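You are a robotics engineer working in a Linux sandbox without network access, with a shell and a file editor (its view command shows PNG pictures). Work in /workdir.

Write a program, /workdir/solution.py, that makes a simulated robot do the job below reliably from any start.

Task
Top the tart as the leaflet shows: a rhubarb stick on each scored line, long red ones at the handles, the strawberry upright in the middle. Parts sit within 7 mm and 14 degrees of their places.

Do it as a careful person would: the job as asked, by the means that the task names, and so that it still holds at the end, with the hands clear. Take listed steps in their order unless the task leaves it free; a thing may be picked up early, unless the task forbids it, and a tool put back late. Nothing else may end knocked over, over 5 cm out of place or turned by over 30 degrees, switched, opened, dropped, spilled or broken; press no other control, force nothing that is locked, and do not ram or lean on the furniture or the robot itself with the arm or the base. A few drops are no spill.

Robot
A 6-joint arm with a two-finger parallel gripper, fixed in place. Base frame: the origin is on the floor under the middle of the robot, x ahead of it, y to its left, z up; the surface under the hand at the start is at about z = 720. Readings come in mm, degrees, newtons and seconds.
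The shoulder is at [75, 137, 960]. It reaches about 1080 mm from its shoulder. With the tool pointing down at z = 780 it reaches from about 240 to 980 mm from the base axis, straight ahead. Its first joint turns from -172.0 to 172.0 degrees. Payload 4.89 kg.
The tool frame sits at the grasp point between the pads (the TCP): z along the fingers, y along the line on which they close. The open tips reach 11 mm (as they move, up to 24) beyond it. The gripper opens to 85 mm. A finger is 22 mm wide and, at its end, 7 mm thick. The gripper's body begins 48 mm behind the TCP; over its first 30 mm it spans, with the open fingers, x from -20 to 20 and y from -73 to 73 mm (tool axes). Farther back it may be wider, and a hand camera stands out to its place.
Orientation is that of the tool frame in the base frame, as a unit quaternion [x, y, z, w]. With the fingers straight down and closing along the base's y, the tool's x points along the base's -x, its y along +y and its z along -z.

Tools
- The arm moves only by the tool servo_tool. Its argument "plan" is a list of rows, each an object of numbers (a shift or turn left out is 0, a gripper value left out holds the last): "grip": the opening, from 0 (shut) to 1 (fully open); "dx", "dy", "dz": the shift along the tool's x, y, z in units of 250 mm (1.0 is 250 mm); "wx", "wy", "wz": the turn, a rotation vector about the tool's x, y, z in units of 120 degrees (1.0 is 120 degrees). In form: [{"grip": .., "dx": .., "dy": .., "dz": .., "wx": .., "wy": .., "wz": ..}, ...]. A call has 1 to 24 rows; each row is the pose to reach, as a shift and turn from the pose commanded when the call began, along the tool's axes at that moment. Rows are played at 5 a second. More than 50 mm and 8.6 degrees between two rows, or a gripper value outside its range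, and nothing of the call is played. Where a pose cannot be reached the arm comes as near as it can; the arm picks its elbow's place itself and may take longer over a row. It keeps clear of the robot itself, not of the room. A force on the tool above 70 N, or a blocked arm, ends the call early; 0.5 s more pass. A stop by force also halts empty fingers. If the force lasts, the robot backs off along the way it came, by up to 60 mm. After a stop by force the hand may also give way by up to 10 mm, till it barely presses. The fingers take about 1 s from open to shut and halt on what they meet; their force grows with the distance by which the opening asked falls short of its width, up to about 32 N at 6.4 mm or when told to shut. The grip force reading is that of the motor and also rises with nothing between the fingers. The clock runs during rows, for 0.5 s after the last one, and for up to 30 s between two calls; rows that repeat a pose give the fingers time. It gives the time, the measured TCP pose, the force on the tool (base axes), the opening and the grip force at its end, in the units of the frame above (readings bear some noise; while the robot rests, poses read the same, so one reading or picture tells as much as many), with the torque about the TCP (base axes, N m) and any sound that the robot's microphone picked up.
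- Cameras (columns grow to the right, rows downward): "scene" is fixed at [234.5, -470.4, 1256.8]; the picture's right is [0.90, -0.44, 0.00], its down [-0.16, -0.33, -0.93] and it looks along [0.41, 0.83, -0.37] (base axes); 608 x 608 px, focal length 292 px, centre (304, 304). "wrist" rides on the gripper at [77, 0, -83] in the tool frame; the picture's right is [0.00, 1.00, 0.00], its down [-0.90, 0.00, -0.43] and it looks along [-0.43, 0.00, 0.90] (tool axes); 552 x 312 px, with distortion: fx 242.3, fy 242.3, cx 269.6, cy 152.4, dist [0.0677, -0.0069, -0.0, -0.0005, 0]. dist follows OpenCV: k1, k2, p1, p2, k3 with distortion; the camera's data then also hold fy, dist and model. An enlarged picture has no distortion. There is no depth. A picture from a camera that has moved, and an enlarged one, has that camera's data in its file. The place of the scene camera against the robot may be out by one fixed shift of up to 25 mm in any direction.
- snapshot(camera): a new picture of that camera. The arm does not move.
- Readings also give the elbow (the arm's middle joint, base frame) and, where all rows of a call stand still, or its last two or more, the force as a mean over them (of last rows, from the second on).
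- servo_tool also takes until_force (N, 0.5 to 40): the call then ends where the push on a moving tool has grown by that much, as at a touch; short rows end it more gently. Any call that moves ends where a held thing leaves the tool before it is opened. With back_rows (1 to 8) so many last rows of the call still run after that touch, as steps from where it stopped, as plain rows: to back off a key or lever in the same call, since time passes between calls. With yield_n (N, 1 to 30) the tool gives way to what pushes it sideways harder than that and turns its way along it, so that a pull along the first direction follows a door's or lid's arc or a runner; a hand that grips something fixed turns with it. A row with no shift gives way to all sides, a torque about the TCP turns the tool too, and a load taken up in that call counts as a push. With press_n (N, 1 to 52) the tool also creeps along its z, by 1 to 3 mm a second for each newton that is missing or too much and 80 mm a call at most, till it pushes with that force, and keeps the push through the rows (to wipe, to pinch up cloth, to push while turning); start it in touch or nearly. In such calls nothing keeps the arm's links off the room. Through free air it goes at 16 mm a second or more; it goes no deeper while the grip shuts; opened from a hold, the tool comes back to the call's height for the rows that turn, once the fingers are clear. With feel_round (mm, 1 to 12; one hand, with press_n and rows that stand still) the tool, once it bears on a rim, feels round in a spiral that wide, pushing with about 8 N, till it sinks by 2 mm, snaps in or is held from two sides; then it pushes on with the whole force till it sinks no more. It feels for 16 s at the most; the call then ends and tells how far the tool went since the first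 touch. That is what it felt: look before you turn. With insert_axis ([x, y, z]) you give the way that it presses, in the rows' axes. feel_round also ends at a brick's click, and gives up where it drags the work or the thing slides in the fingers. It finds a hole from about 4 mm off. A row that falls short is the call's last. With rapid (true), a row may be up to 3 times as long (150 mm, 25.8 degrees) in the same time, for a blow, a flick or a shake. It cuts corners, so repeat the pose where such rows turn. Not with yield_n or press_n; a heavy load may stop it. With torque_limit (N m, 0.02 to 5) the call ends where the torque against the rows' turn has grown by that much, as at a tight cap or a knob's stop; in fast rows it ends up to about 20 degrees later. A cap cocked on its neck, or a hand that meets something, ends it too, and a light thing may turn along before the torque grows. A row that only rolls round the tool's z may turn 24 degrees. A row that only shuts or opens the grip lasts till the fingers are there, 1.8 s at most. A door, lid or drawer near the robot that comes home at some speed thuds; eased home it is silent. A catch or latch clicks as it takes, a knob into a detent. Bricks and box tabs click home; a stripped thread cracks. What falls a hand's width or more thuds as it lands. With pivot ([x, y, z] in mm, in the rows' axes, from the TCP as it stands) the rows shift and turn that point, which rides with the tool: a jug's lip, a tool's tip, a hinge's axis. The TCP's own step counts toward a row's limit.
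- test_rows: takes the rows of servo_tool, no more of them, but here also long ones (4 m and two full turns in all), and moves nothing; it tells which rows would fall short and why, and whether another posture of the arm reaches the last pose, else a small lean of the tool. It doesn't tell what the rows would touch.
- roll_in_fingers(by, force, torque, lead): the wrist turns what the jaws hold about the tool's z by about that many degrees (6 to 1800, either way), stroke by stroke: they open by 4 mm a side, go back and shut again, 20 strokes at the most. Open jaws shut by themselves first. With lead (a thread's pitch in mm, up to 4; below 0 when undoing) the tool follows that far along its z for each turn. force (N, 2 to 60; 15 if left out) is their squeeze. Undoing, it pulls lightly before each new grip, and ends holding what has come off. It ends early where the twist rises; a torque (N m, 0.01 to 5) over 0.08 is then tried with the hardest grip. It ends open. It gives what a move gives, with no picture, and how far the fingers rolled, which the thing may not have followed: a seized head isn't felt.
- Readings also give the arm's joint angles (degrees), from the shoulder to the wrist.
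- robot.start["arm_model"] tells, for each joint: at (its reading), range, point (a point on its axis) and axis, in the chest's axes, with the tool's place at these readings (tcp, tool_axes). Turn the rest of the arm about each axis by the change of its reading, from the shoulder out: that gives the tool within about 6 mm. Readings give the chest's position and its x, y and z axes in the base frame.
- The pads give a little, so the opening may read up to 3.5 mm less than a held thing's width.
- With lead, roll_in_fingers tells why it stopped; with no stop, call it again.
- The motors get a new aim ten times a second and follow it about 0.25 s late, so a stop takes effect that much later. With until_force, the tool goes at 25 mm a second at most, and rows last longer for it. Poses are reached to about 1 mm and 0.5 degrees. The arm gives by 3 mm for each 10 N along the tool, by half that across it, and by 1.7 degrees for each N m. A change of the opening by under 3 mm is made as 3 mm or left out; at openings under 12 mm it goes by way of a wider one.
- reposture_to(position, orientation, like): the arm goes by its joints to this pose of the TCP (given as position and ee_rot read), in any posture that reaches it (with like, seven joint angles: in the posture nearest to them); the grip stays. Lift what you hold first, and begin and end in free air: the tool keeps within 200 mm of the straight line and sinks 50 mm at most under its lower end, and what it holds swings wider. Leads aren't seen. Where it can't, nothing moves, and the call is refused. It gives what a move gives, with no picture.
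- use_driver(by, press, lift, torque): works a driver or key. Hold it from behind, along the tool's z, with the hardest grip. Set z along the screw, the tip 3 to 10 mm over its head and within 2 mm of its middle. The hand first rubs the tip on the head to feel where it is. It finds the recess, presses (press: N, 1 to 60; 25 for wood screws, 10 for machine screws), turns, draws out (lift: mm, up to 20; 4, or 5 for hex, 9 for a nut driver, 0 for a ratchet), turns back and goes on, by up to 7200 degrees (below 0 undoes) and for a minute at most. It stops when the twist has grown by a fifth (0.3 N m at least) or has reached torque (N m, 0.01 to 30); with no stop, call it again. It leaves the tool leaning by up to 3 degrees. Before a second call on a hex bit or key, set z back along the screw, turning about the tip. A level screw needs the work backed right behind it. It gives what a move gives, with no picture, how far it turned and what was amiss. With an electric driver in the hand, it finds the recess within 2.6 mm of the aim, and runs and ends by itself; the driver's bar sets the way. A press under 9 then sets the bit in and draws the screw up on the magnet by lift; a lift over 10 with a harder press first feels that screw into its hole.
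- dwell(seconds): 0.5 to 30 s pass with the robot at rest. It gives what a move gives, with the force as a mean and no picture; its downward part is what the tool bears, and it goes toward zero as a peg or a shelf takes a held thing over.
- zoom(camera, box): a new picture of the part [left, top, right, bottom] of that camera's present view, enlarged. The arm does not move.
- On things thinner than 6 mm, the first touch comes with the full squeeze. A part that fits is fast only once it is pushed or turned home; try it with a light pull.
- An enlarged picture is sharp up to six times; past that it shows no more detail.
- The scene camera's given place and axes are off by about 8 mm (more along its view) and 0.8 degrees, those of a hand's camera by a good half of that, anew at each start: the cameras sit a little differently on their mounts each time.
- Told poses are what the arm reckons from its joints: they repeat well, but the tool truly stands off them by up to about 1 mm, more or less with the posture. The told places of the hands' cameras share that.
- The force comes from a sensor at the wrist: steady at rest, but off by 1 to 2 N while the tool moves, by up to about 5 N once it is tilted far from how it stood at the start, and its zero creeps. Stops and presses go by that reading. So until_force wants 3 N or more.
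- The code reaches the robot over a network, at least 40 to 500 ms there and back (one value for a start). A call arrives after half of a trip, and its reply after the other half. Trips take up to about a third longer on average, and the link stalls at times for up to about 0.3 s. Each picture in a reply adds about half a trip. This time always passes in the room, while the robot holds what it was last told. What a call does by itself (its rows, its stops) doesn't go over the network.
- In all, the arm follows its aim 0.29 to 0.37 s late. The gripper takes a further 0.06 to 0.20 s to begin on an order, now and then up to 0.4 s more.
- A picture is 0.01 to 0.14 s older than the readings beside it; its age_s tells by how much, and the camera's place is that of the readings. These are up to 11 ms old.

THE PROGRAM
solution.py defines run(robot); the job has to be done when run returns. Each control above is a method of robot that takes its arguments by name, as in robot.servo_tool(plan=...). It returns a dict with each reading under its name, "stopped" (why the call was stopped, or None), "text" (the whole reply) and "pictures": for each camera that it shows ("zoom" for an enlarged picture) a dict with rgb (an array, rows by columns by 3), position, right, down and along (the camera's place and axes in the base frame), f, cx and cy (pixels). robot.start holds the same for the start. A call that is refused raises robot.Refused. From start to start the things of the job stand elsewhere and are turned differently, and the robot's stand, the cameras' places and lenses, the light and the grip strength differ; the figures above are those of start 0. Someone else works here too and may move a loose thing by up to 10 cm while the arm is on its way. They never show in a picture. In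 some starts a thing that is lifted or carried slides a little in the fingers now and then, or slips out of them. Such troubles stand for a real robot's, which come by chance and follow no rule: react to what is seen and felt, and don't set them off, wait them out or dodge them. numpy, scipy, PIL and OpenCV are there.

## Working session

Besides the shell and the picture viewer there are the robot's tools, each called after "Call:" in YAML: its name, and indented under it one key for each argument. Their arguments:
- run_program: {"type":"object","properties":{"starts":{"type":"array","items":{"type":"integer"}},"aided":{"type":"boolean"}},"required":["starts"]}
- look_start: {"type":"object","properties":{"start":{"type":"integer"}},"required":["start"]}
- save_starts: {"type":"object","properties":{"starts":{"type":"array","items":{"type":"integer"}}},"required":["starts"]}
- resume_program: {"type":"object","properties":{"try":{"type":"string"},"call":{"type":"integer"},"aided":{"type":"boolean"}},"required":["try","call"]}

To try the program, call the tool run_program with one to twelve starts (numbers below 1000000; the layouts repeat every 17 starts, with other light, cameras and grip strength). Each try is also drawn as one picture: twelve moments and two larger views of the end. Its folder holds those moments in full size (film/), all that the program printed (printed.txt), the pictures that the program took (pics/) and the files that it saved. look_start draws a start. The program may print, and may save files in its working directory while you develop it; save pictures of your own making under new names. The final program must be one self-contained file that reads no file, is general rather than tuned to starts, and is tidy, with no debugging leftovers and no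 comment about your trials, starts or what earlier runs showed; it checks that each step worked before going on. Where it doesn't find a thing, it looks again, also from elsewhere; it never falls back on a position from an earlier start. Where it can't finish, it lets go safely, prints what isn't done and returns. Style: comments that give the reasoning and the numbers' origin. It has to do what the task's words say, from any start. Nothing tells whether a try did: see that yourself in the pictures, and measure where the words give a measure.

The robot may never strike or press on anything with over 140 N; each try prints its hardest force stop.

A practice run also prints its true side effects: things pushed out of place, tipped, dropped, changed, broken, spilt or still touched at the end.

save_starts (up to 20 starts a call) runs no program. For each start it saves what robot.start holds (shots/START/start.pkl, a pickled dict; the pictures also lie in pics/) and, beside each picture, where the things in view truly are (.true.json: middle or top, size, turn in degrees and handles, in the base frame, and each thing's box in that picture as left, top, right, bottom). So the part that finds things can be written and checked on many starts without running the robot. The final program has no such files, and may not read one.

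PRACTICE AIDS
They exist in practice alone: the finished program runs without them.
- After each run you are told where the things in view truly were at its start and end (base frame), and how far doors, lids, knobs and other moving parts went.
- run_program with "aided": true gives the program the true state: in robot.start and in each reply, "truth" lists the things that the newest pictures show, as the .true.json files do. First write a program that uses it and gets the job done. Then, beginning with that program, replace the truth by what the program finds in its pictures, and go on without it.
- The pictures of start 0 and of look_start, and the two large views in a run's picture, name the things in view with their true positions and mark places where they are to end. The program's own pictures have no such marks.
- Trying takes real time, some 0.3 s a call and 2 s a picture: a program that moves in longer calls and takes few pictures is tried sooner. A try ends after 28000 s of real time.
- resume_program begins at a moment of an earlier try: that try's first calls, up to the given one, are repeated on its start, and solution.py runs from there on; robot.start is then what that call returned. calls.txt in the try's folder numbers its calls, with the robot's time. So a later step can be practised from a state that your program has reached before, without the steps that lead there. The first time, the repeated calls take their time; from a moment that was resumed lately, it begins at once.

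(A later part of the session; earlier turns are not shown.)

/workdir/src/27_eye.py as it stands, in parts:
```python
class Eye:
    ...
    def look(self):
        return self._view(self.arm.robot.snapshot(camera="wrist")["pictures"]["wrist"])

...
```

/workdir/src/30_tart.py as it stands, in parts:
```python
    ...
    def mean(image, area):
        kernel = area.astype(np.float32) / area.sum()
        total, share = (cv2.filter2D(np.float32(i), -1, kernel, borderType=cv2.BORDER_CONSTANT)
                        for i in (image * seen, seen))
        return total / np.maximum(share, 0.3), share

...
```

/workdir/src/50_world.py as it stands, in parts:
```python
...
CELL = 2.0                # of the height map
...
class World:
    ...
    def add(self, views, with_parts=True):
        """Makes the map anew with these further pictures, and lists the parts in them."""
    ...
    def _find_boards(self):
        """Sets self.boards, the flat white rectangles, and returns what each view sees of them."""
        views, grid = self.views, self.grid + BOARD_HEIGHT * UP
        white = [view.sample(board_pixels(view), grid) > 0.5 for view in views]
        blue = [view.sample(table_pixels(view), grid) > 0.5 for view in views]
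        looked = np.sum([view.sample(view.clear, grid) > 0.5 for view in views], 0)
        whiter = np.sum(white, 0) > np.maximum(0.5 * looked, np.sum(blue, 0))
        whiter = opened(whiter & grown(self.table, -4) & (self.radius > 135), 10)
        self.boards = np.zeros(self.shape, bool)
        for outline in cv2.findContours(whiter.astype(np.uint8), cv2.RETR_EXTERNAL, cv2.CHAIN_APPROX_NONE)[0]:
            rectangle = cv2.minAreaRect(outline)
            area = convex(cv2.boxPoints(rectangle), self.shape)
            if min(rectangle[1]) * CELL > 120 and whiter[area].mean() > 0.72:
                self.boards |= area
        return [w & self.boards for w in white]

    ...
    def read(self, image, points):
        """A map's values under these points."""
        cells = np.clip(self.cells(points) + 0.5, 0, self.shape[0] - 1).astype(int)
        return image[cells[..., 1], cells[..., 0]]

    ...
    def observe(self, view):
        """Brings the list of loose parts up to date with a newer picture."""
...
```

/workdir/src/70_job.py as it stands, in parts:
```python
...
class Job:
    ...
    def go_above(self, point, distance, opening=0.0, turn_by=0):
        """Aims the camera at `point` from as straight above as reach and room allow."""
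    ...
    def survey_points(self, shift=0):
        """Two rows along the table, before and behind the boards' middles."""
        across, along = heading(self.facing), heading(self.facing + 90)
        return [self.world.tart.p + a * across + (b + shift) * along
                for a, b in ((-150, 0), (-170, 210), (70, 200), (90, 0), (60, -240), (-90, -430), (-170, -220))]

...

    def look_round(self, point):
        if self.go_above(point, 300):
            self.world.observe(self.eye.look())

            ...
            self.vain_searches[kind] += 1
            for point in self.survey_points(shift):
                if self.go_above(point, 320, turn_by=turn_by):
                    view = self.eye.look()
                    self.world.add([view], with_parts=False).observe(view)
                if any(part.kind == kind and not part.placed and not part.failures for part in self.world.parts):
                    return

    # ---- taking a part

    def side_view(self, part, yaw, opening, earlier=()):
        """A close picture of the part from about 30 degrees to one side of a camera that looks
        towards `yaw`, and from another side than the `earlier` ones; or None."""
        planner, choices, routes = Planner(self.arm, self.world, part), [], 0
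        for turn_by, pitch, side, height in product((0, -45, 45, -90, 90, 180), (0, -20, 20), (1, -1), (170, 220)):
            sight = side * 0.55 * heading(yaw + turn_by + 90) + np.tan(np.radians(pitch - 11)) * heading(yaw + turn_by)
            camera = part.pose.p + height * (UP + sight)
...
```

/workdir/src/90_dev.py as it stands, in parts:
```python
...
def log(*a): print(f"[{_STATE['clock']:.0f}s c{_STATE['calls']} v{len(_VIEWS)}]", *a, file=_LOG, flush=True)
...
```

View /workdir/tmp/a.png

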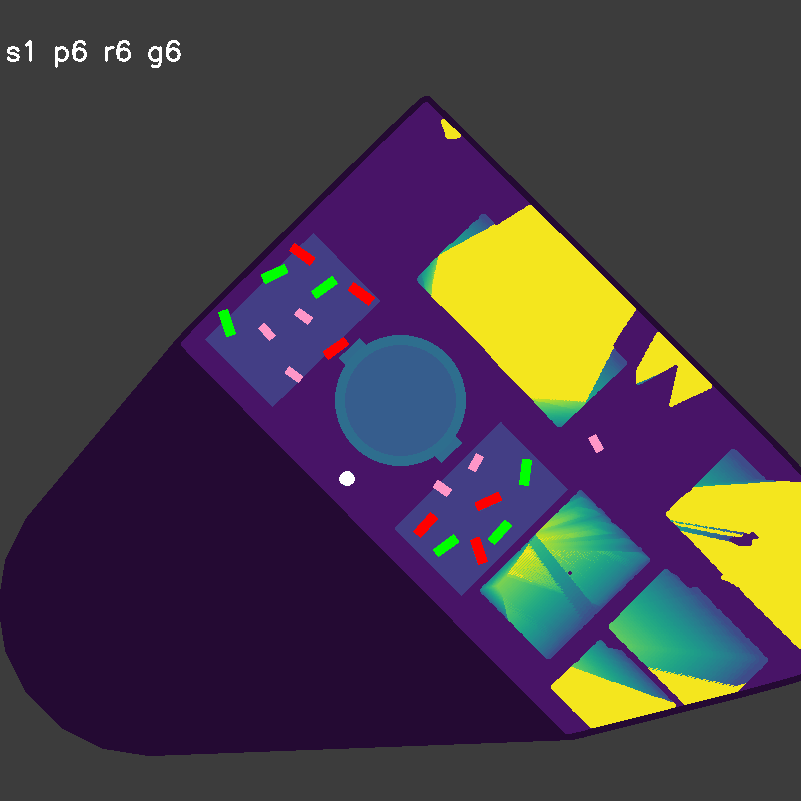

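```bash
cd /workdir && python3 - <<'E'
p='src/50_world.py'; s=open(p).read()
s=s.replace('''"""Sets self.boards, the flat white rectangles, and returns what each view sees of them."""''','''"""Sets self.boards, the white rectangles beside the dish, and returns what each view sees of them."""''')
s=s.replace('''            if min(rectangle[1]) * CELL > 120 and whiter[area].mean() > 0.72:
''','''            # With parts on it a board is four fifths white, the printed leaflet half at most.
            if min(rectangle[1]) * CELL > 120 and whiter[area].mean() > 0.65 and self.radius[area].min() < 300:
''')
open(p,'w').write(s)
p='src/70_job.py'; s=open(p).read()
old=s[s.index("    def look_round(self, point):"):s.index("    # ---- taking a part")]
new='''    def look_round(self, point, turn_by=0):
        """Brings the parts round `point` up to date. The picture also mends the map, whose gaps
        may be why a part was missed or seemed out of reach."""
        if self.go_above(point, 310, turn_by=turn_by):
            view = self.eye.look()
            self.world.add([view], with_parts=False).observe(view)

    def search(self, kind):
        """Looks over the table again, each time from other places, till a part of that kind turns up."""
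        ways = ((0, 0), (70, 45), (-70, -45))
        if self.vain_searches[kind] < len(ways):
            log('search', kind)
            shift, turn_by = ways[self.vain_searches[kind]]
            self.vain_searches[kind] += 1
            for point in self.survey_points(shift):
                self.look_round(point, turn_by)
                if any(part.kind == kind and not part.placed and not part.failures for part in self.world.parts):
                    return

'''
s=s.replace(old,new)
open(p,'w').write(s)
E
./build.sh src/90_dev.py; cat build.sh; cat t5.py | head -30
```

```text
1809 solution.py
#!/bin/bash
# dev build: all modules plus the logging wrapper
cd /workdir; python3 - "$@" <<'P'
import glob,sys
fs=sorted(glob.glob('src/[0-8]*.py'))+sys.argv[1:]
open('solution.py','w').write('\n\n'.join(open(f).read().strip('\n')+'\n' for f in fs))
P
python3 -m py_compile solution.py && wc -l solution.py
from dev import *
from multiprocessing import Pool
S=pickle.load(open('tmp/S.pkl','rb')); W={}
def one(s):
    t=s['t']; k=s['kind']; V=[View(*v) for v in s['views']]; tilt=t.get('tilt',0)
    if s['run'] not in W: W[s['run']]=load_world(s['run'].replace('010_','011_'))
    w=W[s['run']]; w.parts=[]
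    part=Part(k,Pose(np.array(t['centre'])+[1,-1,0],turn(UP,t['yaw']+3+180*(s['idx'][0]%2))))
    t0=time.time(); a,p1,c1=w.fit(part,V[:1]); part.pose=p1
    sc,p,c=w.fit(part,V); per=[fit_outline([v],k,p,(.01,)*6)[0] for v in V]; cov=[cover(v,k,p) for v in V]
    return s['run'][5:],s['idx'],k,tilt,round(angle_between(p1.axes[:,2],UP)),round(angle_between(p.axes[:,2],UP)),round(sc,2),round(c,1),(p.p-t['centre']).round(1),round(wrap(bearing(p.axes[:,0])-t['yaw'],180)),np.round(per,2),np.round(cov,2),round(time.time()-t0,1)
if __name__=='__main__':
  cv2.setNumThreads(1)
  with Pool(2) as P: R=P.map(one,S)
  for r in R:
    if abs(r[3]-r[5])>4 or r[6]<.6 or r[7]<5 or np.abs(r[8]).max()>2 or abs(r[3]-r[4])>30: print(*r)
  print(np.percentile([r[6] for r in R],[1,10,50]),np.mean([r[-1] for r in R]))
```

Call:
run_program:
  starts: [24,26,27,29,31,33]
  aided: true

```text
start 24: the program ran to its end; ended at 825 s after 343 calls; force stops 0; side effects: none; picture: runs/026_start24/film.png
truly, at the start (base frame, mm): long red rhubarb stick middle [487.0, 623.0, 736.0], turned 140.0 degrees; long green rhubarb stick middle [220.0, 561.0, 736.0], turned 113.0 degrees; long red rhubarb stick middle [616.0, 162.0, 736.0], turned 53.0 degrees; long green rhubarb stick middle [411.0, 635.0, 736.0], turned 36.0 degrees; long red rhubarb stick middle [370.0, 699.0, 736.0], turned 147.0 degrees; long green rhubarb stick middle [763.0, 149.0, 736.0], turned 43.0 degrees; long red rhubarb stick middle [740.0, 207.0, 736.0], turned -155.0 degrees; long green rhubarb stick middle [311.0, 663.0, 736.0], turned 24.0 degrees; long red rhubarb stick middle [721.0, 109.0, 736.0], turned -72.0 degrees; long green rhubarb stick middle [656.0, 122.0, 736.0], turned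 42.0 degrees; long red rhubarb stick middle [435.0, 512.0, 732.0], turned 39.0 degrees; long green rhubarb stick middle [815.0, 267.0, 736.0], turned 86.0 degrees; short pink rhubarb stick middle [352.0, 462.0, 736.0], turned 144.0 degrees; short pink rhubarb stick middle [643.0, 239.0, 736.0], turned 147.0 degrees; short pink rhubarb stick middle [716.0, 284.0, 736.0], turned -121.0 degrees; short pink rhubarb stick middle [955.0, 325.0, 728.0], turned 120.0 degrees
truly, at the end (base frame, mm): long red rhubarb stick middle [507.0, 468.0, 750.0], turned 135.0 degrees; long green rhubarb stick middle [544.0, 491.0, 750.0], turned 105.0 degrees; long red rhubarb stick middle [544.0, 331.0, 750.0], turned 75.0 degrees; long green rhubarb stick middle [486.0, 431.0, 750.0], turned -15.0 degrees; long red rhubarb stick middle [587.0, 489.0, 750.0], turned 75.0 degrees; long green rhubarb stick middle [645.0, 388.0, 750.0], turned -15.0 degrees; long red rhubarb stick middle [623.0, 352.0, 750.0], turned 135.0 degrees; long green rhubarb stick middle [624.0, 469.0, 750.0], turned 45.0 degrees; long red rhubarb stick middle [646.0, 431.0, 750.0], turned 15.0 degrees; long green rhubarb stick middle [506.0, 352.0, 750.0], turned 44.0 degrees; long red rhubarb stick middle [487.0, 389.0, 750.0], turned 15.0 degrees; long green rhubarb stick middle [587.0, 331.0, 750.0], turned 105.0 degrees; short pink rhubarb stick middle [531.0, 420.0, 750.0], turned 165.0 degrees; short pink rhubarb stick middle [575.0, 373.0, 750.0], turned 104.0 degrees; short pink rhubarb stick middle [539.0, 385.0, 750.0], turned -135.0 degrees; short pink rhubarb stick middle [556.0, 446.0, 750.0], turned 105.0 degrees
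The tart is topped.
clock 818.8 calls 343 views 107 cpu 124

start 26: the program ran to its end; ended at 700 s after 306 calls; force stops 0; side effects: none; picture: runs/026_start26/film.png
truly, at the start (base frame, mm): long red rhubarb stick middle [288.0, 709.0, 736.0], turned -148.0 degrees; long green rhubarb stick middle [63.0, 693.0, 736.0], turned 77.0 degrees; long red rhubarb stick middle [405.0, 329.0, 728.0], turned -171.0 degrees; long green rhubarb stick middle [262.0, 767.0, 736.0], turned 36.0 degrees; long green rhubarb stick middle [621.0, 304.0, 736.0], turned 45.0 degrees; long red rhubarb stick middle [559.0, 339.0, 736.0], turned -92.0 degrees; long green rhubarb stick middle [123.0, 728.0, 736.0], turned 139.0 degrees; long red rhubarb stick middle [580.0, 248.0, 736.0], turned -36.0 degrees; long green rhubarb stick middle [502.0, 185.0, 728.0], turned -4.0 degrees; long red rhubarb stick middle [258.0, 641.0, 736.0], turned 43.0 degrees; long green rhubarb stick middle [672.0, 436.0, 736.0], turned -38.0 degrees; short pink rhubarb stick middle [199.0, 585.0, 736.0], turned 96.0 degrees; short pink rhubarb stick middle [729.0, 398.0, 736.0], turned 161.0 degrees; short pink rhubarb stick middle [84.0, 610.0, 736.0], turned -39.0 degrees; strawberry middle [271.0, 458.0, 735.0], turned -170.0 degrees; pastry board middle [198.0, 704.0, 724.0], turned -45.0 degrees
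truly, at the end (base frame, mm): long red rhubarb stick middle [344.0, 531.0, 750.0], turned -165.0 degrees; long green rhubarb stick middle [404.0, 632.0, 750.0], turned -75.0 degrees; long red rhubarb stick middle [403.0, 472.0, 750.0], turned -105.0 degrees; long green rhubarb stick middle [344.0, 573.0, 750.0], turned -15.0 degrees; long red rhubarb stick middle [445.0, 631.0, 750.0], turned -105.0 degrees; long green rhubarb stick middle [366.0, 494.0, 750.0], turned 45.0 degrees; long red rhubarb stick middle [483.0, 493.0, 750.0], turned -45.0 degrees; long green rhubarb stick middle [484.0, 611.0, 750.0], turned 45.0 degrees; long red rhubarb stick middle [503.0, 572.0, 750.0], turned 15.0 degrees; long green rhubarb stick middle [503.0, 530.0, 750.0], turned 165.0 degrees; long red rhubarb stick middle [367.0, 610.0, 750.0], turned -45.0 degrees; long green rhubarb stick middle [446.0, 471.0, 750.0], turned -74.0 degrees; short pink rhubarb stick middle [388.0, 561.0, 750.0], turned 165.0 degrees; short pink rhubarb stick middle [397.0, 524.0, 750.0], turned 45.0 degrees; short pink rhubarb stick middle [435.0, 516.0, 750.0], turned 105.0 degrees; short pink rhubarb stick middle [459.0, 543.0, 750.0], turned 165.0 degrees
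The tart is topped.
clock 694.1 calls 306 views 98 cpu 103

start 27: the program ran to its end; ended at 965 s after 382 calls; force stops 0; side effects: none; picture: runs/026_start27/film.png
truly, at the start (base frame, mm): long red rhubarb stick middle [600.0, 711.0, 728.0], turned 141.0 degrees; long green rhubarb stick middle [195.0, 578.0, 728.0], turned 127.0 degrees; long red rhubarb stick middle [558.0, 227.0, 728.0], turned 20.0 degrees; long green rhubarb stick middle [458.0, 766.0, 736.0], turned 30.0 degrees; long green rhubarb stick middle [810.0, 272.0, 736.0], turned 42.0 degrees; long red rhubarb stick middle [733.0, 318.0, 736.0], turned 72.0 degrees; long green rhubarb stick middle [349.0, 739.0, 736.0], turned -122.0 degrees; long red rhubarb stick middle [741.0, 206.0, 736.0], turned 52.0 degrees; long green rhubarb stick middle [646.0, 225.0, 735.0], turned 16.0 degrees; long red rhubarb stick middle [399.0, 609.0, 736.0], turned 166.0 degrees; long green rhubarb stick middle [825.0, 362.0, 736.0], turned -132.0 degrees; short pink rhubarb stick middle [351.0, 449.0, 728.0], turned 147.0 degrees; short pink rhubarb stick middle [718.0, 431.0, 728.0], turned -126.0 degrees; short pink rhubarb stick middle [785.0, 440.0, 736.0], turned 147.0 degrees; short pink rhubarb stick middle [891.0, 365.0, 736.0], turned -163.0 degrees; short pink rhubarb stick middle [291.0, 558.0, 736.0], turned 179.0 degrees
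truly, at the end (base frame, mm): long red rhubarb stick middle [646.0, 501.0, 750.0], turned -165.0 degrees; long green rhubarb stick middle [543.0, 561.0, 750.0], turned -75.0 degrees; long red rhubarb stick middle [486.0, 459.0, 750.0], turned 15.0 degrees; long green rhubarb stick middle [624.0, 539.0, 750.0], turned 45.0 degrees; long red rhubarb stick middle [587.0, 561.0, 750.0], turned 75.0 degrees; long green rhubarb stick middle [645.0, 459.0, 750.0], turned -15.0 degrees; long red rhubarb stick middle [544.0, 401.0, 750.0], turned 75.0 degrees; long green rhubarb stick middle [486.0, 501.0, 750.0], turned 165.0 degrees; long red rhubarb stick middle [624.0, 423.0, 750.0], turned 135.0 degrees; long green rhubarb stick middle [507.0, 422.0, 750.0], turned 45.0 degrees; long red rhubarb stick middle [507.0, 538.0, 750.0], turned 135.0 degrees; long green rhubarb stick middle [586.0, 401.0, 750.0], turned -75.0 degrees; short pink rhubarb stick middle [593.0, 508.0, 750.0], turned -135.0 degrees; short pink rhubarb stick middle [531.0, 489.0, 750.0], turned -15.0 degrees; short pink rhubarb stick middle [539.0, 454.0, 750.0], turned 45.0 degrees; short pink rhubarb stick middle [555.0, 517.0, 750.0], turned 105.0 degrees
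The tart is topped.
clock 957.7 calls 382 views 120 cpu 135

start 29: the program ran to its end; ended at 860 s after 375 calls; force stops 0; side effects: none; picture: runs/026_start29/film.png
truly, at the start (base frame, mm): long red rhubarb stick middle [457.0, 751.0, 728.0], turned -53.0 degrees; long green rhubarb stick middle [230.0, 581.0, 736.0], turned -147.0 degrees; long red rhubarb stick middle [505.0, 150.0, 728.0], turned -37.0 degrees; long green rhubarb stick middle [372.0, 663.0, 736.0], turned 38.0 degrees; long red rhubarb stick middle [424.0, 724.0, 728.0], turned 132.0 degrees; long green rhubarb stick middle [728.0, 184.0, 736.0], turned 43.0 degrees; long red rhubarb stick middle [688.0, 224.0, 736.0], turned 40.0 degrees; long red rhubarb stick middle [689.0, 134.0, 736.0], turned -30.0 degrees; long green rhubarb stick middle [592.0, 128.0, 736.0], turned 93.0 degrees; long red rhubarb stick middle [402.0, 592.0, 736.0], turned 118.0 degrees; long green rhubarb stick middle [816.0, 354.0, 728.0], turned -57.0 degrees; short pink rhubarb stick middle [304.0, 509.0, 736.0], turned 159.0 degrees; short pink rhubarb stick middle [633.0, 285.0, 736.0], turned -39.0 degrees; short pink rhubarb stick middle [715.0, 332.0, 736.0], turned 50.0 degrees; short pink rhubarb stick middle [795.0, 251.0, 736.0], turned 43.0 degrees; short pink rhubarb stick middle [307.0, 594.0, 736.0], turned 48.0 degrees
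truly, at the end (base frame, mm): long red rhubarb stick middle [612.0, 468.0, 750.0], turned 15.0 degrees; long green rhubarb stick middle [588.0, 504.0, 750.0], turned -135.0 degrees; long red rhubarb stick middle [452.0, 423.0, 750.0], turned 15.0 degrees; long green rhubarb stick middle [450.0, 466.0, 750.0], turned -15.0 degrees; long red rhubarb stick middle [550.0, 524.0, 750.0], turned 75.0 degrees; long green rhubarb stick middle [551.0, 366.0, 750.0], turned 105.0 degrees; long red rhubarb stick middle [508.0, 367.0, 750.0], turned 75.0 degrees; long green rhubarb stick middle [508.0, 524.0, 750.0], turned 105.0 degrees; long red rhubarb stick middle [589.0, 387.0, 750.0], turned -45.0 degrees; long green rhubarb stick middle [471.0, 386.0, 750.0], turned 45.0 degrees; long red rhubarb stick middle [471.0, 503.0, 750.0], turned 135.0 degrees; long green rhubarb stick middle [610.0, 424.0, 750.0], turned -15.0 degrees; short pink rhubarb stick middle [496.0, 453.0, 750.0], turned 165.0 degrees; short pink rhubarb stick middle [504.0, 419.0, 750.0], turned 45.0 degrees; short pink rhubarb stick middle [539.0, 409.0, 750.0], turned 105.0 degrees; short pink rhubarb stick middle [520.0, 480.0, 750.0], turned 105.0 degrees
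The tart is topped.
clock 859.1 calls 375 views 124 cpu 130

start 31: the program ran to its end; ended at 1121 s after 386 calls; force stops 0; side effects: none; picture: runs/026_start31/film.png
truly, at the start (base frame, mm): long green rhubarb stick middle [76.0, 570.0, 736.0], turned -129.0 degrees; long red rhubarb stick middle [315.0, 353.0, 728.0], turned 57.0 degrees; long red rhubarb stick middle [250.0, 771.0, 736.0], turned 151.0 degrees; long green rhubarb stick middle [643.0, 239.0, 736.0], turned 54.0 degrees; long red rhubarb stick middle [605.0, 257.0, 736.0], turned -135.0 degrees; long green rhubarb stick middle [150.0, 732.0, 734.0], turned -2.0 degrees; long red rhubarb stick middle [519.0, 110.0, 735.0], turned 12.0 degrees; long green rhubarb stick middle [515.0, 192.0, 736.0], turned 42.0 degrees; long red rhubarb stick middle [243.0, 598.0, 736.0], turned 52.0 degrees; long green rhubarb stick middle [649.0, 327.0, 736.0], turned 44.0 degrees; short pink rhubarb stick middle [235.0, 531.0, 734.0], turned -45.0 degrees; short pink rhubarb stick middle [528.0, 334.0, 736.0], turned 75.0 degrees; short pink rhubarb stick middle [570.0, 378.0, 736.0], turned -135.0 degrees; short pink rhubarb stick middle [689.0, 287.0, 736.0], turned 43.0 degrees; strawberry middle [267.0, 397.0, 735.0], turned -80.0 degrees; end panel middle [742.0, 241.0, 806.0], turned 45.0 degrees
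truly, at the end (base frame, mm): long red rhubarb stick middle [505.0, 503.0, 750.0], turned 15.0 degrees; long green rhubarb stick middle [347.0, 501.0, 750.0], turned 165.0 degrees; long red rhubarb stick middle [367.0, 538.0, 750.0], turned 135.0 degrees; long green rhubarb stick middle [481.0, 540.0, 750.0], turned 45.0 degrees; long red rhubarb stick middle [402.0, 401.0, 750.0], turned 75.0 degrees; long green rhubarb stick middle [504.0, 459.0, 750.0], turned -15.0 degrees; long red rhubarb stick middle [344.0, 461.0, 750.0], turned -165.0 degrees; long green rhubarb stick middle [403.0, 560.0, 750.0], turned -75.0 degrees; long red rhubarb stick middle [483.0, 422.0, 750.0], turned -45.0 degrees; long green rhubarb stick middle [365.0, 424.0, 750.0], turned 45.0 degrees; long red rhubarb stick middle [445.0, 560.0, 750.0], turned 75.0 degrees; long green rhubarb stick middle [444.0, 403.0, 750.0], turned 105.0 degrees; short pink rhubarb stick middle [415.0, 518.0, 750.0], turned -75.0 degrees; short pink rhubarb stick middle [387.0, 491.0, 750.0], turned -15.0 degrees; short pink rhubarb stick middle [449.0, 507.0, 750.0], turned -135.0 degrees; short pink rhubarb stick middle [434.0, 444.0, 750.0], turned 105.0 degrees
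The tart is topped.
clock 1112.8 calls 386 views 129 cpu 283

start 33: the program ran to its end; ended at 1034 s after 394 calls; force stops 0; side effects: none; picture: runs/026_start33/film.png
truly, at the start (base frame, mm): long red rhubarb stick middle [425.0, 669.0, 736.0], turned -120.0 degrees; long green rhubarb stick middle [123.0, 597.0, 733.0], turned 23.0 degrees; long red rhubarb stick middle [540.0, 215.0, 736.0], turned 85.0 degrees; long green rhubarb stick middle [397.0, 753.0, 736.0], turned -88.0 degrees; long red rhubarb stick middle [315.0, 794.0, 736.0], turned 179.0 degrees; long green rhubarb stick middle [711.0, 266.0, 736.0], turned -49.0 degrees; long red rhubarb stick middle [632.0, 264.0, 736.0], turned 15.0 degrees; long green rhubarb stick middle [271.0, 710.0, 736.0], turned 11.0 degrees; long red rhubarb stick middle [632.0, 161.0, 736.0], turned 55.0 degrees; long green rhubarb stick middle [591.0, 200.0, 736.0], turned 44.0 degrees; long red rhubarb stick middle [300.0, 589.0, 736.0], turned -49.0 degrees; long green rhubarb stick middle [743.0, 376.0, 736.0], turned -175.0 degrees; short pink rhubarb stick middle [256.0, 502.0, 736.0], turned -166.0 degrees; short pink rhubarb stick middle [683.0, 344.0, 736.0], turned 9.0 degrees; short pink rhubarb stick middle [670.0, 417.0, 736.0], turned 49.0 degrees; short pink rhubarb stick middle [761.0, 301.0, 736.0], turned 45.0 degrees
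truly, at the end (base frame, mm): long red rhubarb stick middle [437.0, 539.0, 750.0], turned -45.0 degrees; long green rhubarb stick middle [475.0, 560.0, 750.0], turned 105.0 degrees; long red rhubarb stick middle [475.0, 402.0, 750.0], turned 75.0 degrees; long green rhubarb stick middle [574.0, 459.0, 750.0], turned -15.0 degrees; long red rhubarb stick middle [516.0, 560.0, 750.0], turned 75.0 degrees; long green rhubarb stick middle [437.0, 422.0, 750.0], turned 45.0 degrees; long red rhubarb stick middle [554.0, 422.0, 750.0], turned -45.0 degrees; long green rhubarb stick middle [415.0, 503.0, 750.0], turned 165.0 degrees; long red rhubarb stick middle [575.0, 502.0, 750.0], turned 15.0 degrees; long green rhubarb stick middle [553.0, 539.0, 750.0], turned 45.0 degrees; long red rhubarb stick middle [415.0, 459.0, 750.0], turned 15.0 degrees; long green rhubarb stick middle [518.0, 401.0, 750.0], turned -75.0 degrees; short pink rhubarb stick middle [461.0, 490.0, 750.0], turned 165.0 degrees; short pink rhubarb stick middle [504.0, 445.0, 750.0], turned -75.0 degrees; short pink rhubarb stick middle [470.0, 454.0, 750.0], turned 45.0 degrees; short pink rhubarb stick middle [531.0, 471.0, 750.0], turned -15.0 degrees
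The tart is topped.
clock 1026.9 calls 394 views 138 cpu 182
```

```bash
cd /workdir; cat > ev.sh <<'E'
#!/bin/bash
for d in "$@"; do echo "== $d"; sed -n 2p $d/log.txt | cut -c1-100; grep -E "blocked|no route|no way|no plan|travel stopped|put aside|lost at|search|Traceback|stage|gone|stopped|text|inspect|in place" $d/log.txt | cut -c1-150; done
E
chmod +x ev.sh; ./ev.sh runs/026_*
```

```text
== runs/026_start24
[58s c29 v14] parts {'strawberry': 1, 'pink': 6, 'red': 6, 'green': 6}
[288s c120 v40]   no route to [549.6 448.5 813.8]
[288s c120 v40]   no route to [549.6 448.5 813.8]
[288s c120 v40]   put aside
[326s c129 v40]   lost at [522.2 217.5 798.2] 24.8
[373s c148 v47]   plan stage 11.3 w 50 62 lean 1 in hand [ 4.  -0.  20.4] goal [528.5 216.5 729.5] y30 p0 r15
[670s c278 v86]   plan stage 9.6 w 50 62 lean 10 in hand [-4.   0.  17.9] goal [528.5 216.5 727.5] y30 p0 r0
[730s c303 v93]   plan stage 10.0 w 50 62 lean 20 in hand [ 0.  -0.  17.9] goal [528.5 216.5 727.5] y30 p0 r0
[814s c337 v102] inspect
== runs/026_start26
[57s c29 v14] parts {'strawberry': 1, 'pink': 6, 'red': 6, 'green': 6}
[507s c224 v72]   plan stage 9.0 w 50 62 lean 10 in hand [ 4.   0.  15.1] goal [229.  529.4 728.4] y60 p0 r0
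[688s c300 v93] inspect
== runs/026_start27
[58s c27 v13] parts {'strawberry': 1, 'pink': 6, 'red': 6, 'green': 6}
[138s c55 v22]   plan stage 20.8 w 32 44 lean 20 in hand [-4.   0.  25.4] goal [369.4 468.  728.1] y-90 p0 r-102
[170s c67 v25]   plan stage 13.6 w 32 44 lean 30 in hand [ 0.   0.  22.9] goal [369.4 468.  730.8] y-90 p0 r-30
[491s c198 v64]   plan stage 9.0 w 50 62 lean 10 in hand [ 4.   0.  15.1] goal [369.4 468.  728.2] y60 p0 r0
[594s c237 v75]   plan stage 21.0 w 50 62 lean 40 in hand [ 0.   0.  20.4] goal [369.4 468.  729.3] y60 p0 r87
[652s c257 v81]   plan stage 12.2 w 50 62 lean 10 in hand [-4.   0.  15.1] goal [369.4 468.  730.2] y90 p0 r15
[828s c327 v101]   plan stage 10.0 w 50 62 lean 20 in hand [-0.   0.  17.9] goal [369.4 468.  728.2] y30 p0 r0
[951s c375 v114] inspect
== runs/026_start29
[54s c27 v13] parts {'strawberry': 1, 'pink': 6, 'red': 6, 'green': 6}
[260s c114 v39]   plan stage 10.0 w 32 44 lean 20 in hand [-0.   0.  20.4] goal [493.2 250.9 728.3] y30 p0 r0
[350s c152 v50]   plan stage 19.6 w 50 62 lean 50 in hand [-0.   0.  20.4] goal [367.2 590.9 737.4] y-30 p0 r-102
[380s c165 v53]   plan stage 13.1 w 50 62 lean 40 in hand [-0.   0.  20.4] goal [367.2 590.9 738.3] y-30 p0 r-15
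[627s c272 v85]   plan stage 9.3 w 50 62 lean 10 in hand [-0.   0.  17.9] goal [493.2 250.9 728.3] y30 p0 r0
[763s c329 v101]   plan stage 12.6 w 19 31 lean 51 in hand [-8.   0.  18.4] goal [493.2 250.9 728.3] y120 p0 r0
[816s c351 v106] inspect
[842s c365 v116]   in place already
[842s c365 v116] inspect
== runs/026_start31
[64s c29 v14] parts {'strawberry': 1, 'pink': 6, 'red': 5, 'green': 5}
[276s c110 v40]   plan stage 11.0 w 32 44 lean 30 in hand [ 4.   0.  20.4] goal [230.6 445.6 728.4] y30 p0 r0
[540s c212 v69] search red
[607s c226 v76] search red
[742s c249 v87]   no plan
[884s c294 v100]   plan stage 14.8 w 19 31 lean 51 in hand [-8.   0.  22.7] goal [266.6 639.6 736.4] y-90 p0 r0
[1050s c359 v119]   plan stage 10.0 w 50 62 lean 20 in hand [ 0.   0.  17.9] goal [230.6 445.6 728.4] y60 p0 r0
[1107s c380 v124] inspect
== runs/026_start33
[65s c29 v14] parts {'strawberry': 1, 'pink': 6, 'red': 6, 'green': 6}
[223s c93 v35]   plan stage 10.0 w 32 44 lean 20 in hand [ 0.   0.  20.4] goal [459.2 286.  727.8] y30 p0 r0
[496s c202 v69]   plan stage 9.6 w 50 62 lean 10 in hand [-4.  -0.  17.9] goal [459.2 286.  727.8] y60 p0 r0
[637s c255 v84]   blocked on the way down [2.3 0.7 0.8] [0.6, 0.2, 0.3]
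[775s c303 v100]   plan stage 10.2 w 50 62 lean 22 in hand [ 4.  -0.  17.9] goal [459.2 286.  727.8] y30 p0 r0
[781s c304 v100]   blocked on the way down [-0.7 -1.4 -2.5] [1.0, 0.4, -0.3]
[812s c313 v103]   blocked on the way down [ 2.   1.5 -0.3] [0.8, -0.1, 0.4]
[842s c321 v106]   plan stage 10.9 w 50 62 lean 32 in hand [-4.  -0.  17.9] goal [459.2 286.  727.8] y30 p0 r0
[848s c322 v106]   blocked on the way down [ 0.8  1.7 -2.1] [2.1, 0.4, 0.1]
[923s c347 v114]   plan stage 12.1 w 50 62 lean 41 in hand [ 4.   0.  20.4] goal [459.2 286.  727.8] y30 p0 r0
[981s c368 v119] inspect
[1002s c378 v126]   in place already
[1002s c378 v126] inspect
[1022s c388 v133]   in place already
[1022s c388 v133] inspect
```

```bash
cd /workdir && sed -n '/\[633s/,$p' runs/026_start33/log.txt | cut -c1-170 | head -0; grep -n "" runs/026_start33/log.txt | awk -F: '$1>=118' | cut -d: -f2- | cut -c1-160 | grep -v "in hand  *0\.\|gripped" | head -120
```

```text
[549s c223 v74]   check red 240 0.75 off [0.3 0. ] | TRUE d[-0.1  1.   0.2] dyaw 0 tilt 0 cert 16.1
[549s c223 v74] slot red 300 try 1 part red [313.6 793.6 735.8] 0.86
[554s c225 v75]   fit red 1 0.96 [314.9 793.2 735.8] y179 p-0 r0 | TRUE d[0.1 0.8 0.2] dyaw 0 tilt 0 cert 6.0 cover [0.97]
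[558s c227 v76]   fit red 2 0.94 [315.  793.2 735.8] y179 p-0 r0 | TRUE d[0.  0.8 0.2] dyaw 0 tilt 0 cert 15.3 cover [0.97, 0.97]
[558s c227 v76]   plan final 2.9 w 19 31 lean 30 in hand [-8.   0.  18.4] goal [516.6 559.7 749.8] y75 p0 r0
[579s c233 v77]   touch [-0.3 -0.3  0.1]
[583s c236 v78]   check red 300 0.88 off [0.7 0.1] | TRUE d[-1.   0.9  0.2] dyaw -0 tilt 0 cert 12.5
[583s c236 v78] slot green 30 try 1 part green [271.2 709.5 735.8] 0.87
[590s c238 v79]   fit green 1 0.85 [271.9 709.1 735.8] y11 p-0 r0 | TRUE d[-0.9  0.9  0.2] dyaw -0 tilt 0 cert 18.7 cover [0.95]
[594s c240 v80]   fit green 2 0.82 [271.9 708.9 735.8] y11 p-0 r0 | TRUE d[-0.9  1.1  0.2] dyaw -0 tilt 0 cert 36.4 cover [0.93, 0.85]
[594s c240 v80]   plan final 0.9 w 19 31 lean 0 in hand [ 8.   0.  18.4] goal [415.5 501.4 749.8] y165 p0 r0
[617s c247 v81]   touch [-0.2  1.  -0.2]
[621s c250 v82]   check green 30 0.88 off [0.8 0.1] | TRUE d[-0.2  0.9  0.2] dyaw 0 tilt 0 cert 11.8
[621s c250 v82] slot green 90 try 1 part green [591.2 199.9 735.8] 0.82
[628s c252 v83]   fit green 1 0.86 [590.8 199.3 735.8] y44 p-0 r-0 | TRUE d[0.2 0.7 0.2] dyaw 0 tilt 0 cert 11.9 cover [0.93]
[631s c254 v84]   fit green 2 0.85 [590.7 199.3 735.8] y44 p0 r-0 | TRUE d[0.3 0.7 0.2] dyaw -0 tilt 0 cert 23.0 cover [0.93, 0.89]
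[631s c254 v84]   plan final 0.4 w 19 31 lean 0 in hand [ 0.  -0.  20.6] goal [436.8 421.7 749.8] y45 p0 r0
[637s c255 v84]   blocked on the way down [2.3 0.7 0.8] [0.6, 0.2, 0.3]
[641s c258 v85] slot green 90 try 2 part green [711.2 265.4 735.8] 0.85
[653s c260 v86]   fit green 1 0.7 [710.3 266.  735.8] y-49 p0 r0 | TRUE d[0.7 0.  0.2] dyaw 0 tilt 0 cert 14.3 cover [0.86]
[658s c262 v87]   fit green 2 0.75 [710.2 265.7 735.8] y-49 p0 r0 | TRUE d[0.8 0.3 0.2] dyaw 0 tilt 0 cert 28.3 cover [0.85, 0.86]
[658s c262 v87]   plan final 0.6 w 19 31 lean 0 in hand [ 0.  -0.  20.6] goal [436.8 421.7 749.8] y45 p0 r0
[679s c268 v88]   touch [-0.7 -0.4  0.5]
[683s c271 v89]   check green 90 0.87 off [0.7 0.1] | TRUE d[0.1 1.  0.2] dyaw 0 tilt 0 cert 13.8
[683s c271 v89] slot green 150 try 1 part green [744.8 376.3 735.8] 0.82
[690s c273 v90]   fit green 1 0.66 [743.1 375.6 735.8] y-176 p0 r0 | TRUE d[-0.1  0.4  0.2] dyaw 1 tilt 0 cert 19.4 cover [0.85]
[696s c275 v91]   fit green 2 0.78 [743.1 375.8 735.8] y-175 p-0 r0 | TRUE d[-0.1  0.2  0.2] dyaw 0 tilt 0 cert 35.6 cover [0.86, 0.86]
[696s c275 v91]   plan final 1.3 w 19 31 lean 10 in hand [-0.   0.  20.6] goal [516.5 400.3 749.8] y-75 p0 r0
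[718s c281 v92]   touch [ 1.   0.6 -0.1]
[722s c284 v93]   check green 150 0.84 off [1.  0.3] | TRUE d[0.6 0.9 0.2] dyaw 0 tilt 0 cert 7.8
[722s c284 v93] slot green 210 try 1 part green [397.7 753.  735.8] 0.82
[727s c286 v94]   fit green 1 0.65 [398.2 751.9 735.8] y-88 p-0 r0 | TRUE d[-1.2  1.1  0.2] dyaw -0 tilt 0 cert 7.4 cover [0.89]
[732s c288 v95]   fit green 2 0.75 [397.8 752.  735.8] y-88 p-0 r0 | TRUE d[-0.8  1.   0.2] dyaw -0 tilt 0 cert 16.9 cover [0.9, 0.91]
[732s c288 v95]   plan final 0.6 w 19 31 lean 0 in hand [ 0.  -0.  20.6] goal [574.9 458.6 749.8] y-15 p0 r0
[753s c294 v96]   touch [ 0.3 -0.2  0.7]
[756s c297 v97]   check green 210 0.84 off [0.5 0.2] | TRUE d[-0.5  0.8  0.2] dyaw 0 tilt 0 cert 13.2
[756s c297 v97] slot green 270 try 1 part green [121.2 597.9 727.8] 0.88
[764s c299 v98]   fit green 1 0.64 [122.9 594.5 735.8] y28 p0 r0 | TRUE d[ 0.1  2.5 -2.8] dyaw -5 tilt 11 cert 12.3 cover [0.85]
[771s c301 v99]   fit green 2 0.91 [123.3 596.5 732.4] y23 p10 r3 | TRUE d[-0.3  0.5  0.6] dyaw -0 tilt 11 cert 29.0 cover [0.89, 0.98]
[775s c303 v100]   fit green 3 0.92 [123.3 596.4 732.4] y23 p10 r3 | TRUE d[-0.3  0.6  0.6] dyaw -0 tilt 11 cert 39.0 cover [0.89, 0.98, 0.97]
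[775s c303 v100]   plan stage 10.2 w 50 62 lean 22 in hand [ 4.  -0.  17.9] goal [459.2 286.  727.8] y30 p0 r0
[781s c304 v100]   blocked on the way down [-0.7 -1.4 -2.5] [1.0, 0.4, -0.3]
[788s c307 v101] slot green 270 try 2 part green [591.1 199.7 735.8] 0.82
[804s c310 v102]   fit green 1 0.79 [590.9 199.2 735.8] y45 p0 r-0 | TRUE d[0.1 0.8 0.2] dyaw -1 tilt 0 cert 10.8 cover [0.92]
[807s c312 v103]   fit green 2 0.81 [590.9 199.4 735.8] y44 p0 r-0 | TRUE d[0.1 0.6 0.2] dyaw -0 tilt 0 cert 25.9 cover [0.91, 0.86]
[807s c312 v103]   plan final 0.8 w 19 31 lean 0 in hand [ 0.   0.  20.6] goal [553.6 538.3 749.8] y-135 p0 r0
[812s c313 v103]   blocked on the way down [ 2.   1.5 -0.3] [0.8, -0.1, 0.4]
[823s c317 v104] slot green 270 try 3 part green [122.8 596.4 727.8] 0.87
[835s c319 v105]   fit green 1 0.64 [123.1 594.2 735.8] y28 p0 r0 | TRUE d[-0.1  2.8 -2.8] dyaw -5 tilt 11 cert 12.1 cover [0.86]
[842s c321 v106]   fit green 2 0.92 [123.4 596.1 732.7] y23 p10 r3 | TRUE d[-0.4  0.9  0.3] dyaw -0 tilt 11 cert 28.0 cover [0.89, 0.96]
[842s c321 v106]   plan stage 10.9 w 50 62 lean 32 in hand [-4.  -0.  17.9] goal [459.2 286.  727.8] y30 p0 r0
[848s c322 v106]   blocked on the way down [ 0.8  1.7 -2.1] [2.1, 0.4, 0.1]
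[860s c327 v107] slot green 270 try 4 part green [591.1 200.6 735.8] 0.82
[873s c329 v108]   fit green 1 0.87 [591.1 199.2 735.8] y44 p-0 r-0 | TRUE d[-0.1  0.8  0.2] dyaw 0 tilt 0 cert 11.3 cover [0.93]
[877s c331 v109]   fit green 2 0.84 [590.9 199.3 735.8] y44 p0 r-0 | TRUE d[0.1 0.7 0.2] dyaw -0 tilt 0 cert 24.2 cover [0.93, 0.83]
[877s c331 v109]   plan final 2.5 w 19 31 lean 20 in hand [ 8.   0.  20.6] goal [553.6 538.3 749.8] y45 p0 r0
[896s c337 v110]   touch [-0.7  0.4 -0.3]
[900s c340 v111]   check green 270 0.8 off [0.3 0.6] | TRUE d[-0.8  0.9  0.2] dyaw -1 tilt 0 cert 14.3
[900s c340 v111] slot green 330 try 1 part green [122.9 596.3 727.8] 0.88
[906s c342 v112]   fit green 1 0.63 [122.9 594.3 735.8] y28 p0 r0 | TRUE d[ 0.1  2.7 -2.8] dyaw -5 tilt 11 cert 13.7 cover [0.85]
[912s c344 v113]   fit green 2 0.84 [123.5 596.  733. ] y23 p10 r3 | TRUE d[-0.5  1.   0. ] dyaw 0 tilt 11 cert 32.6 cover [0.88, 0.94]
[923s c347 v114]   fit green 3 0.88 [123.4 596.  732.7] y23 p10 r3 | TRUE d[-0.4  1.   0.3] dyaw 0 tilt 11 cert 44.8 cover [0.89, 0.95, 0.98]
[923s c347 v114]   plan stage 12.1 w 50 62 lean 41 in hand [ 4.   0.  20.4] goal [459.2 286.  727.8] y30 p0 r0
[944s c353 v115]   touch [-1.3  0.4  0.3]
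[947s c355 v115] slot green 330 try 2 part green [459.2 286.  727.8] 0.79
[953s c357 v116]   fit green 1 0.96 [459.  285.  727.8] y29 p-0 r-0 | TRUE d[0.  1.  0.2] dyaw 1 tilt 0 cert 10.0 cover [0.94]
[956s c359 v117]   fit green 2 0.93 [458.9 285.  727.8] y30 p0 r-0 | TRUE d[0.1 1.  0.2] dyaw 0 tilt 0 cert 27.2 cover [0.95, 0.9]
[956s c359 v117]   plan final 0.6 w 19 31 lean 0 in hand [ 0.   0.  20.6] goal [473.9 559.7 749.8] y105 p0 r0
[978s c365 v118]   touch [ 1.  -0.5  0.2]
[981s c368 v119]   check green 330 0.87 off [1.5 0.1] | TRUE d[-0.4  0.2  0.2] dyaw 0 tilt 0 cert 6.3
[981s c368 v119] inspect
[986s c371 v121]   check strawberry 0 0.9 off [1.5 0. ]  cert inf
[986s c371 v121]   check pink 270 0.82 off [0.5 0.4] | TRUE ? cert 16.1
[986s c371 v121]   check green 330 0.8 off [1.4 0. ] | TRUE d[-0.3  0.4  0.2] dyaw 0 tilt 0 cert 8.9
[986s c371 v121]   check red 0 0.85 off [1.1 0.1] | TRUE d[-0.2  1.7  0.2] dyaw 0 tilt 0 cert 10.3
[986s c371 v121]   check red 300 0.67 off [1.  0.6] | TRUE d[-1.2  1.2  0.2] dyaw -0 tilt 0 cert 5.5
[986s c371 v121]   check pink 330 0.85 off [0.9 0.2] | TRUE ? cert 4.9
[986s c372 v122]   check green 270 0.75 off [0.5 0.5] | TRUE d[-0.9  1.1  0.2] dyaw -0 tilt 0 cert 10.1
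[986s c372 v122]   check green 210 0.79 off [0.9 0.3] | TRUE d[-0.3  1.2  0.2] dyaw 0 tilt 0 cert 15.0
[986s c372 v122]   check red 240 0.73 off [0.9 0.2] | TRUE d[-0.6  1.3  0.2] dyaw -0 tilt 0 cert 14.6
[986s c373 v123]   check red 180 0.71 off [0.5 0.2] | TRUE d[0.4 0.9 0.2] dyaw 0 tilt 0 cert 11.2
[986s c373 v123]   check green 150 0.69 off [1.3 0.2] | TRUE d[0.3 1.1 0.2] dyaw 0 tilt 0 cert 1.7
[986s c373 v123]   check pink 150 0.76 off [0.3 0. ] | TRUE d[-0.4  0.6  0.2] dyaw 0 tilt 0 cert 6.0
[986s c373 v123]   check pink 90 0.78 off [1.9 0.6] | TRUE d[-0.5  1.2  0.2] dyaw -1 tilt 0 cert 13.5
[986s c373 v123]   check red 120 0.62 off [1.6 0.3] | TRUE d[-0.3  1.2  0.2] dyaw -0 tilt 0 cert 7.8
[986s c374 v124]   check pink 210 0.71 off [ 10.7 126.2] | TRUE d[ 7.1 -0.7 -7.8] dyaw 88 tilt 0 cert inf
[986s c374 v124]   check red 60 0.76 off [1.2 0.2] | TRUE d[-0.5  1.4  0.2] dyaw -0 tilt 0 cert 16.0
[986s c374 v124]   check pink 30 0.73 off [1.6 0.6] | TRUE d[-0.1  0.2  0.2] dyaw -1 tilt 0 cert 4.9
[986s c374 v124]   check green 90 0.76 off [1.5 0.2] | TRUE d[0.3 1.7 0.2] dyaw 0 tilt 0 cert 5.0
[986s c374 v124]   check green 30 0.6 off [0.7 0.3] | TRUE d[-0.3  1.   0.2] dyaw -0 tilt 0 cert 5.7
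[986s c374 v124] slot pink 210 try 5 part pink [530.3 470.8 749.8] 0.85
[999s c376 v125]   fit pink 1 0.87 [531.4 470.8 749.8] y-15 p0 r-0 | TRUE d[-0.4  0.2  0.2] dyaw -0 tilt 0 cert 7.4 cover [0.98]
[1002s c378 v126]   fit pink 2 0.79 [530.8 470.2 751.1] y-15 p1 r0 | TRUE d[ 0.2  0.8 -1.1] dyaw -0 tilt 0 cert 23.3 cover [0.96, 0.9]
[1002s c378 v126]   in place already
[1002s c378 v126] inspect
[1007s c381 v128]   check strawberry 0 0.91 off [1.4 0. ]  cert inf
[1007s c381 v128]   check pink 270 0.82 off [0.6 0.1] | TRUE ? cert 10.2
[1007s c381 v128]   check green 330 0.79 off [1.5 0.1] | TRUE d[-0.3 -0.   0.2] dyaw -0 tilt 0 cert 7.5
[1007s c381 v128]   check red 0 0.85 off [0.7 0. ] | TRUE d[-0.2  1.3  0.2] dyaw 0 tilt 0 cert 10.3
[1007s c381 v128]   check red 300 0.68 off [0.8 0.4] | TRUE d[-1.3  0.8  0.2] dyaw -0 tilt 0 cert 4.8
[1007s c381 v128]   check pink 330 0.85 off [1.3 0.2] | TRUE ? cert 5.7
[1007s c382 v129]   check green 270 0.73 off [0.6 0.7] | TRUE d[-1.1  0.5  0.2] dyaw -1 tilt 0 cert 9.2
[1007s c382 v129]   check green 210 0.78 off [0.5 0.2] | TRUE d[-0.5  0.9  0.2] dyaw 0 tilt 0 cert 11.9
[1007s c382 v129]   check red 240 0.72 off [0.8 0.2] | TRUE d[-0.7  0.8  0.2] dyaw -0 tilt 0 cert 14.9
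[1007s c383 v130]   check red 180 0.71 off [0.4 0.1] | TRUE d[0.2 0.6 0.2] dyaw 0 tilt 0 cert 11.5
[1007s c383 v130]   check green 150 0.72 off [1.4 0.1] | TRUE d[0.2 0.6 0.2] dyaw 0 tilt 0 cert 3.1
[1007s c383 v130]   check pink 150 0.76 off [0.7 0. ] | TRUE d[-0.5  0.1  0.2] dyaw 0 tilt 0 cert 5.3
[1007s c383 v130]   check pink 90 0.78 off [1.7 0.5] | TRUE d[-0.6  0.8  0.2] dyaw -0 tilt 0 cert 11.1
[1007s c383 v130]   check red 120 0.63 off [1.8 0.3] | TRUE d[-0.4  0.8  0.2] dyaw -0 tilt 0 cert 8.4
[1007s c384 v131]   check pink 210 0.7 off [ 10.8 116.7] | TRUE d[ 7.1 -1.2 -7.8] dyaw 74 tilt 0 cert inf
[1007s c384 v131]   check red 60 0.76 off [0.7 0.2] | TRUE d[-0.6  1.   0.2] dyaw -0 tilt 0 cert 15.4
[1007s c384 v131]   check pink 30 0.75 off [1.8 0.7] | TRUE d[-0.1 -0.3  0.2] dyaw -1 tilt 0 cert 4.9
[1007s c384 v131]   check green 90 0.71 off [1.1 0.2] | TRUE d[0.3 1.4 0.2] dyaw 0 tilt 0 cert 5.4
[1007s c384 v131]   check green 30 0.58 off [1.1 0.2] | TRUE d[-0.3  0.5  0.2] dyaw -0 tilt 0 cert 10.1
[1007s c384 v131] slot pink 210 try 5 part pink [530.7 470.8 749.8] 0.85
[1019s c386 v132]   fit pink 1 0.87 [531.4 470.5 749.8] y-15 p0 r-0 | TRUE d[-0.4  0.5  0.2] dyaw -0 tilt 0 cert 7.0 cover [0.98]
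[1022s c388 v133]   fit pink 2 0.8 [530.8 469.9 751.1] y-15 p1 r-0 | TRUE d[ 0.2  1.1 -1.1] dyaw -0 tilt 0 cert 21.3 cover [0.96, 0.9]
[1022s c388 v133]   in place already
[1022s c388 v133] inspect
[1027s c391 v135]   check strawberry 0 0.89 off [1.5 0. ]  cert inf
```

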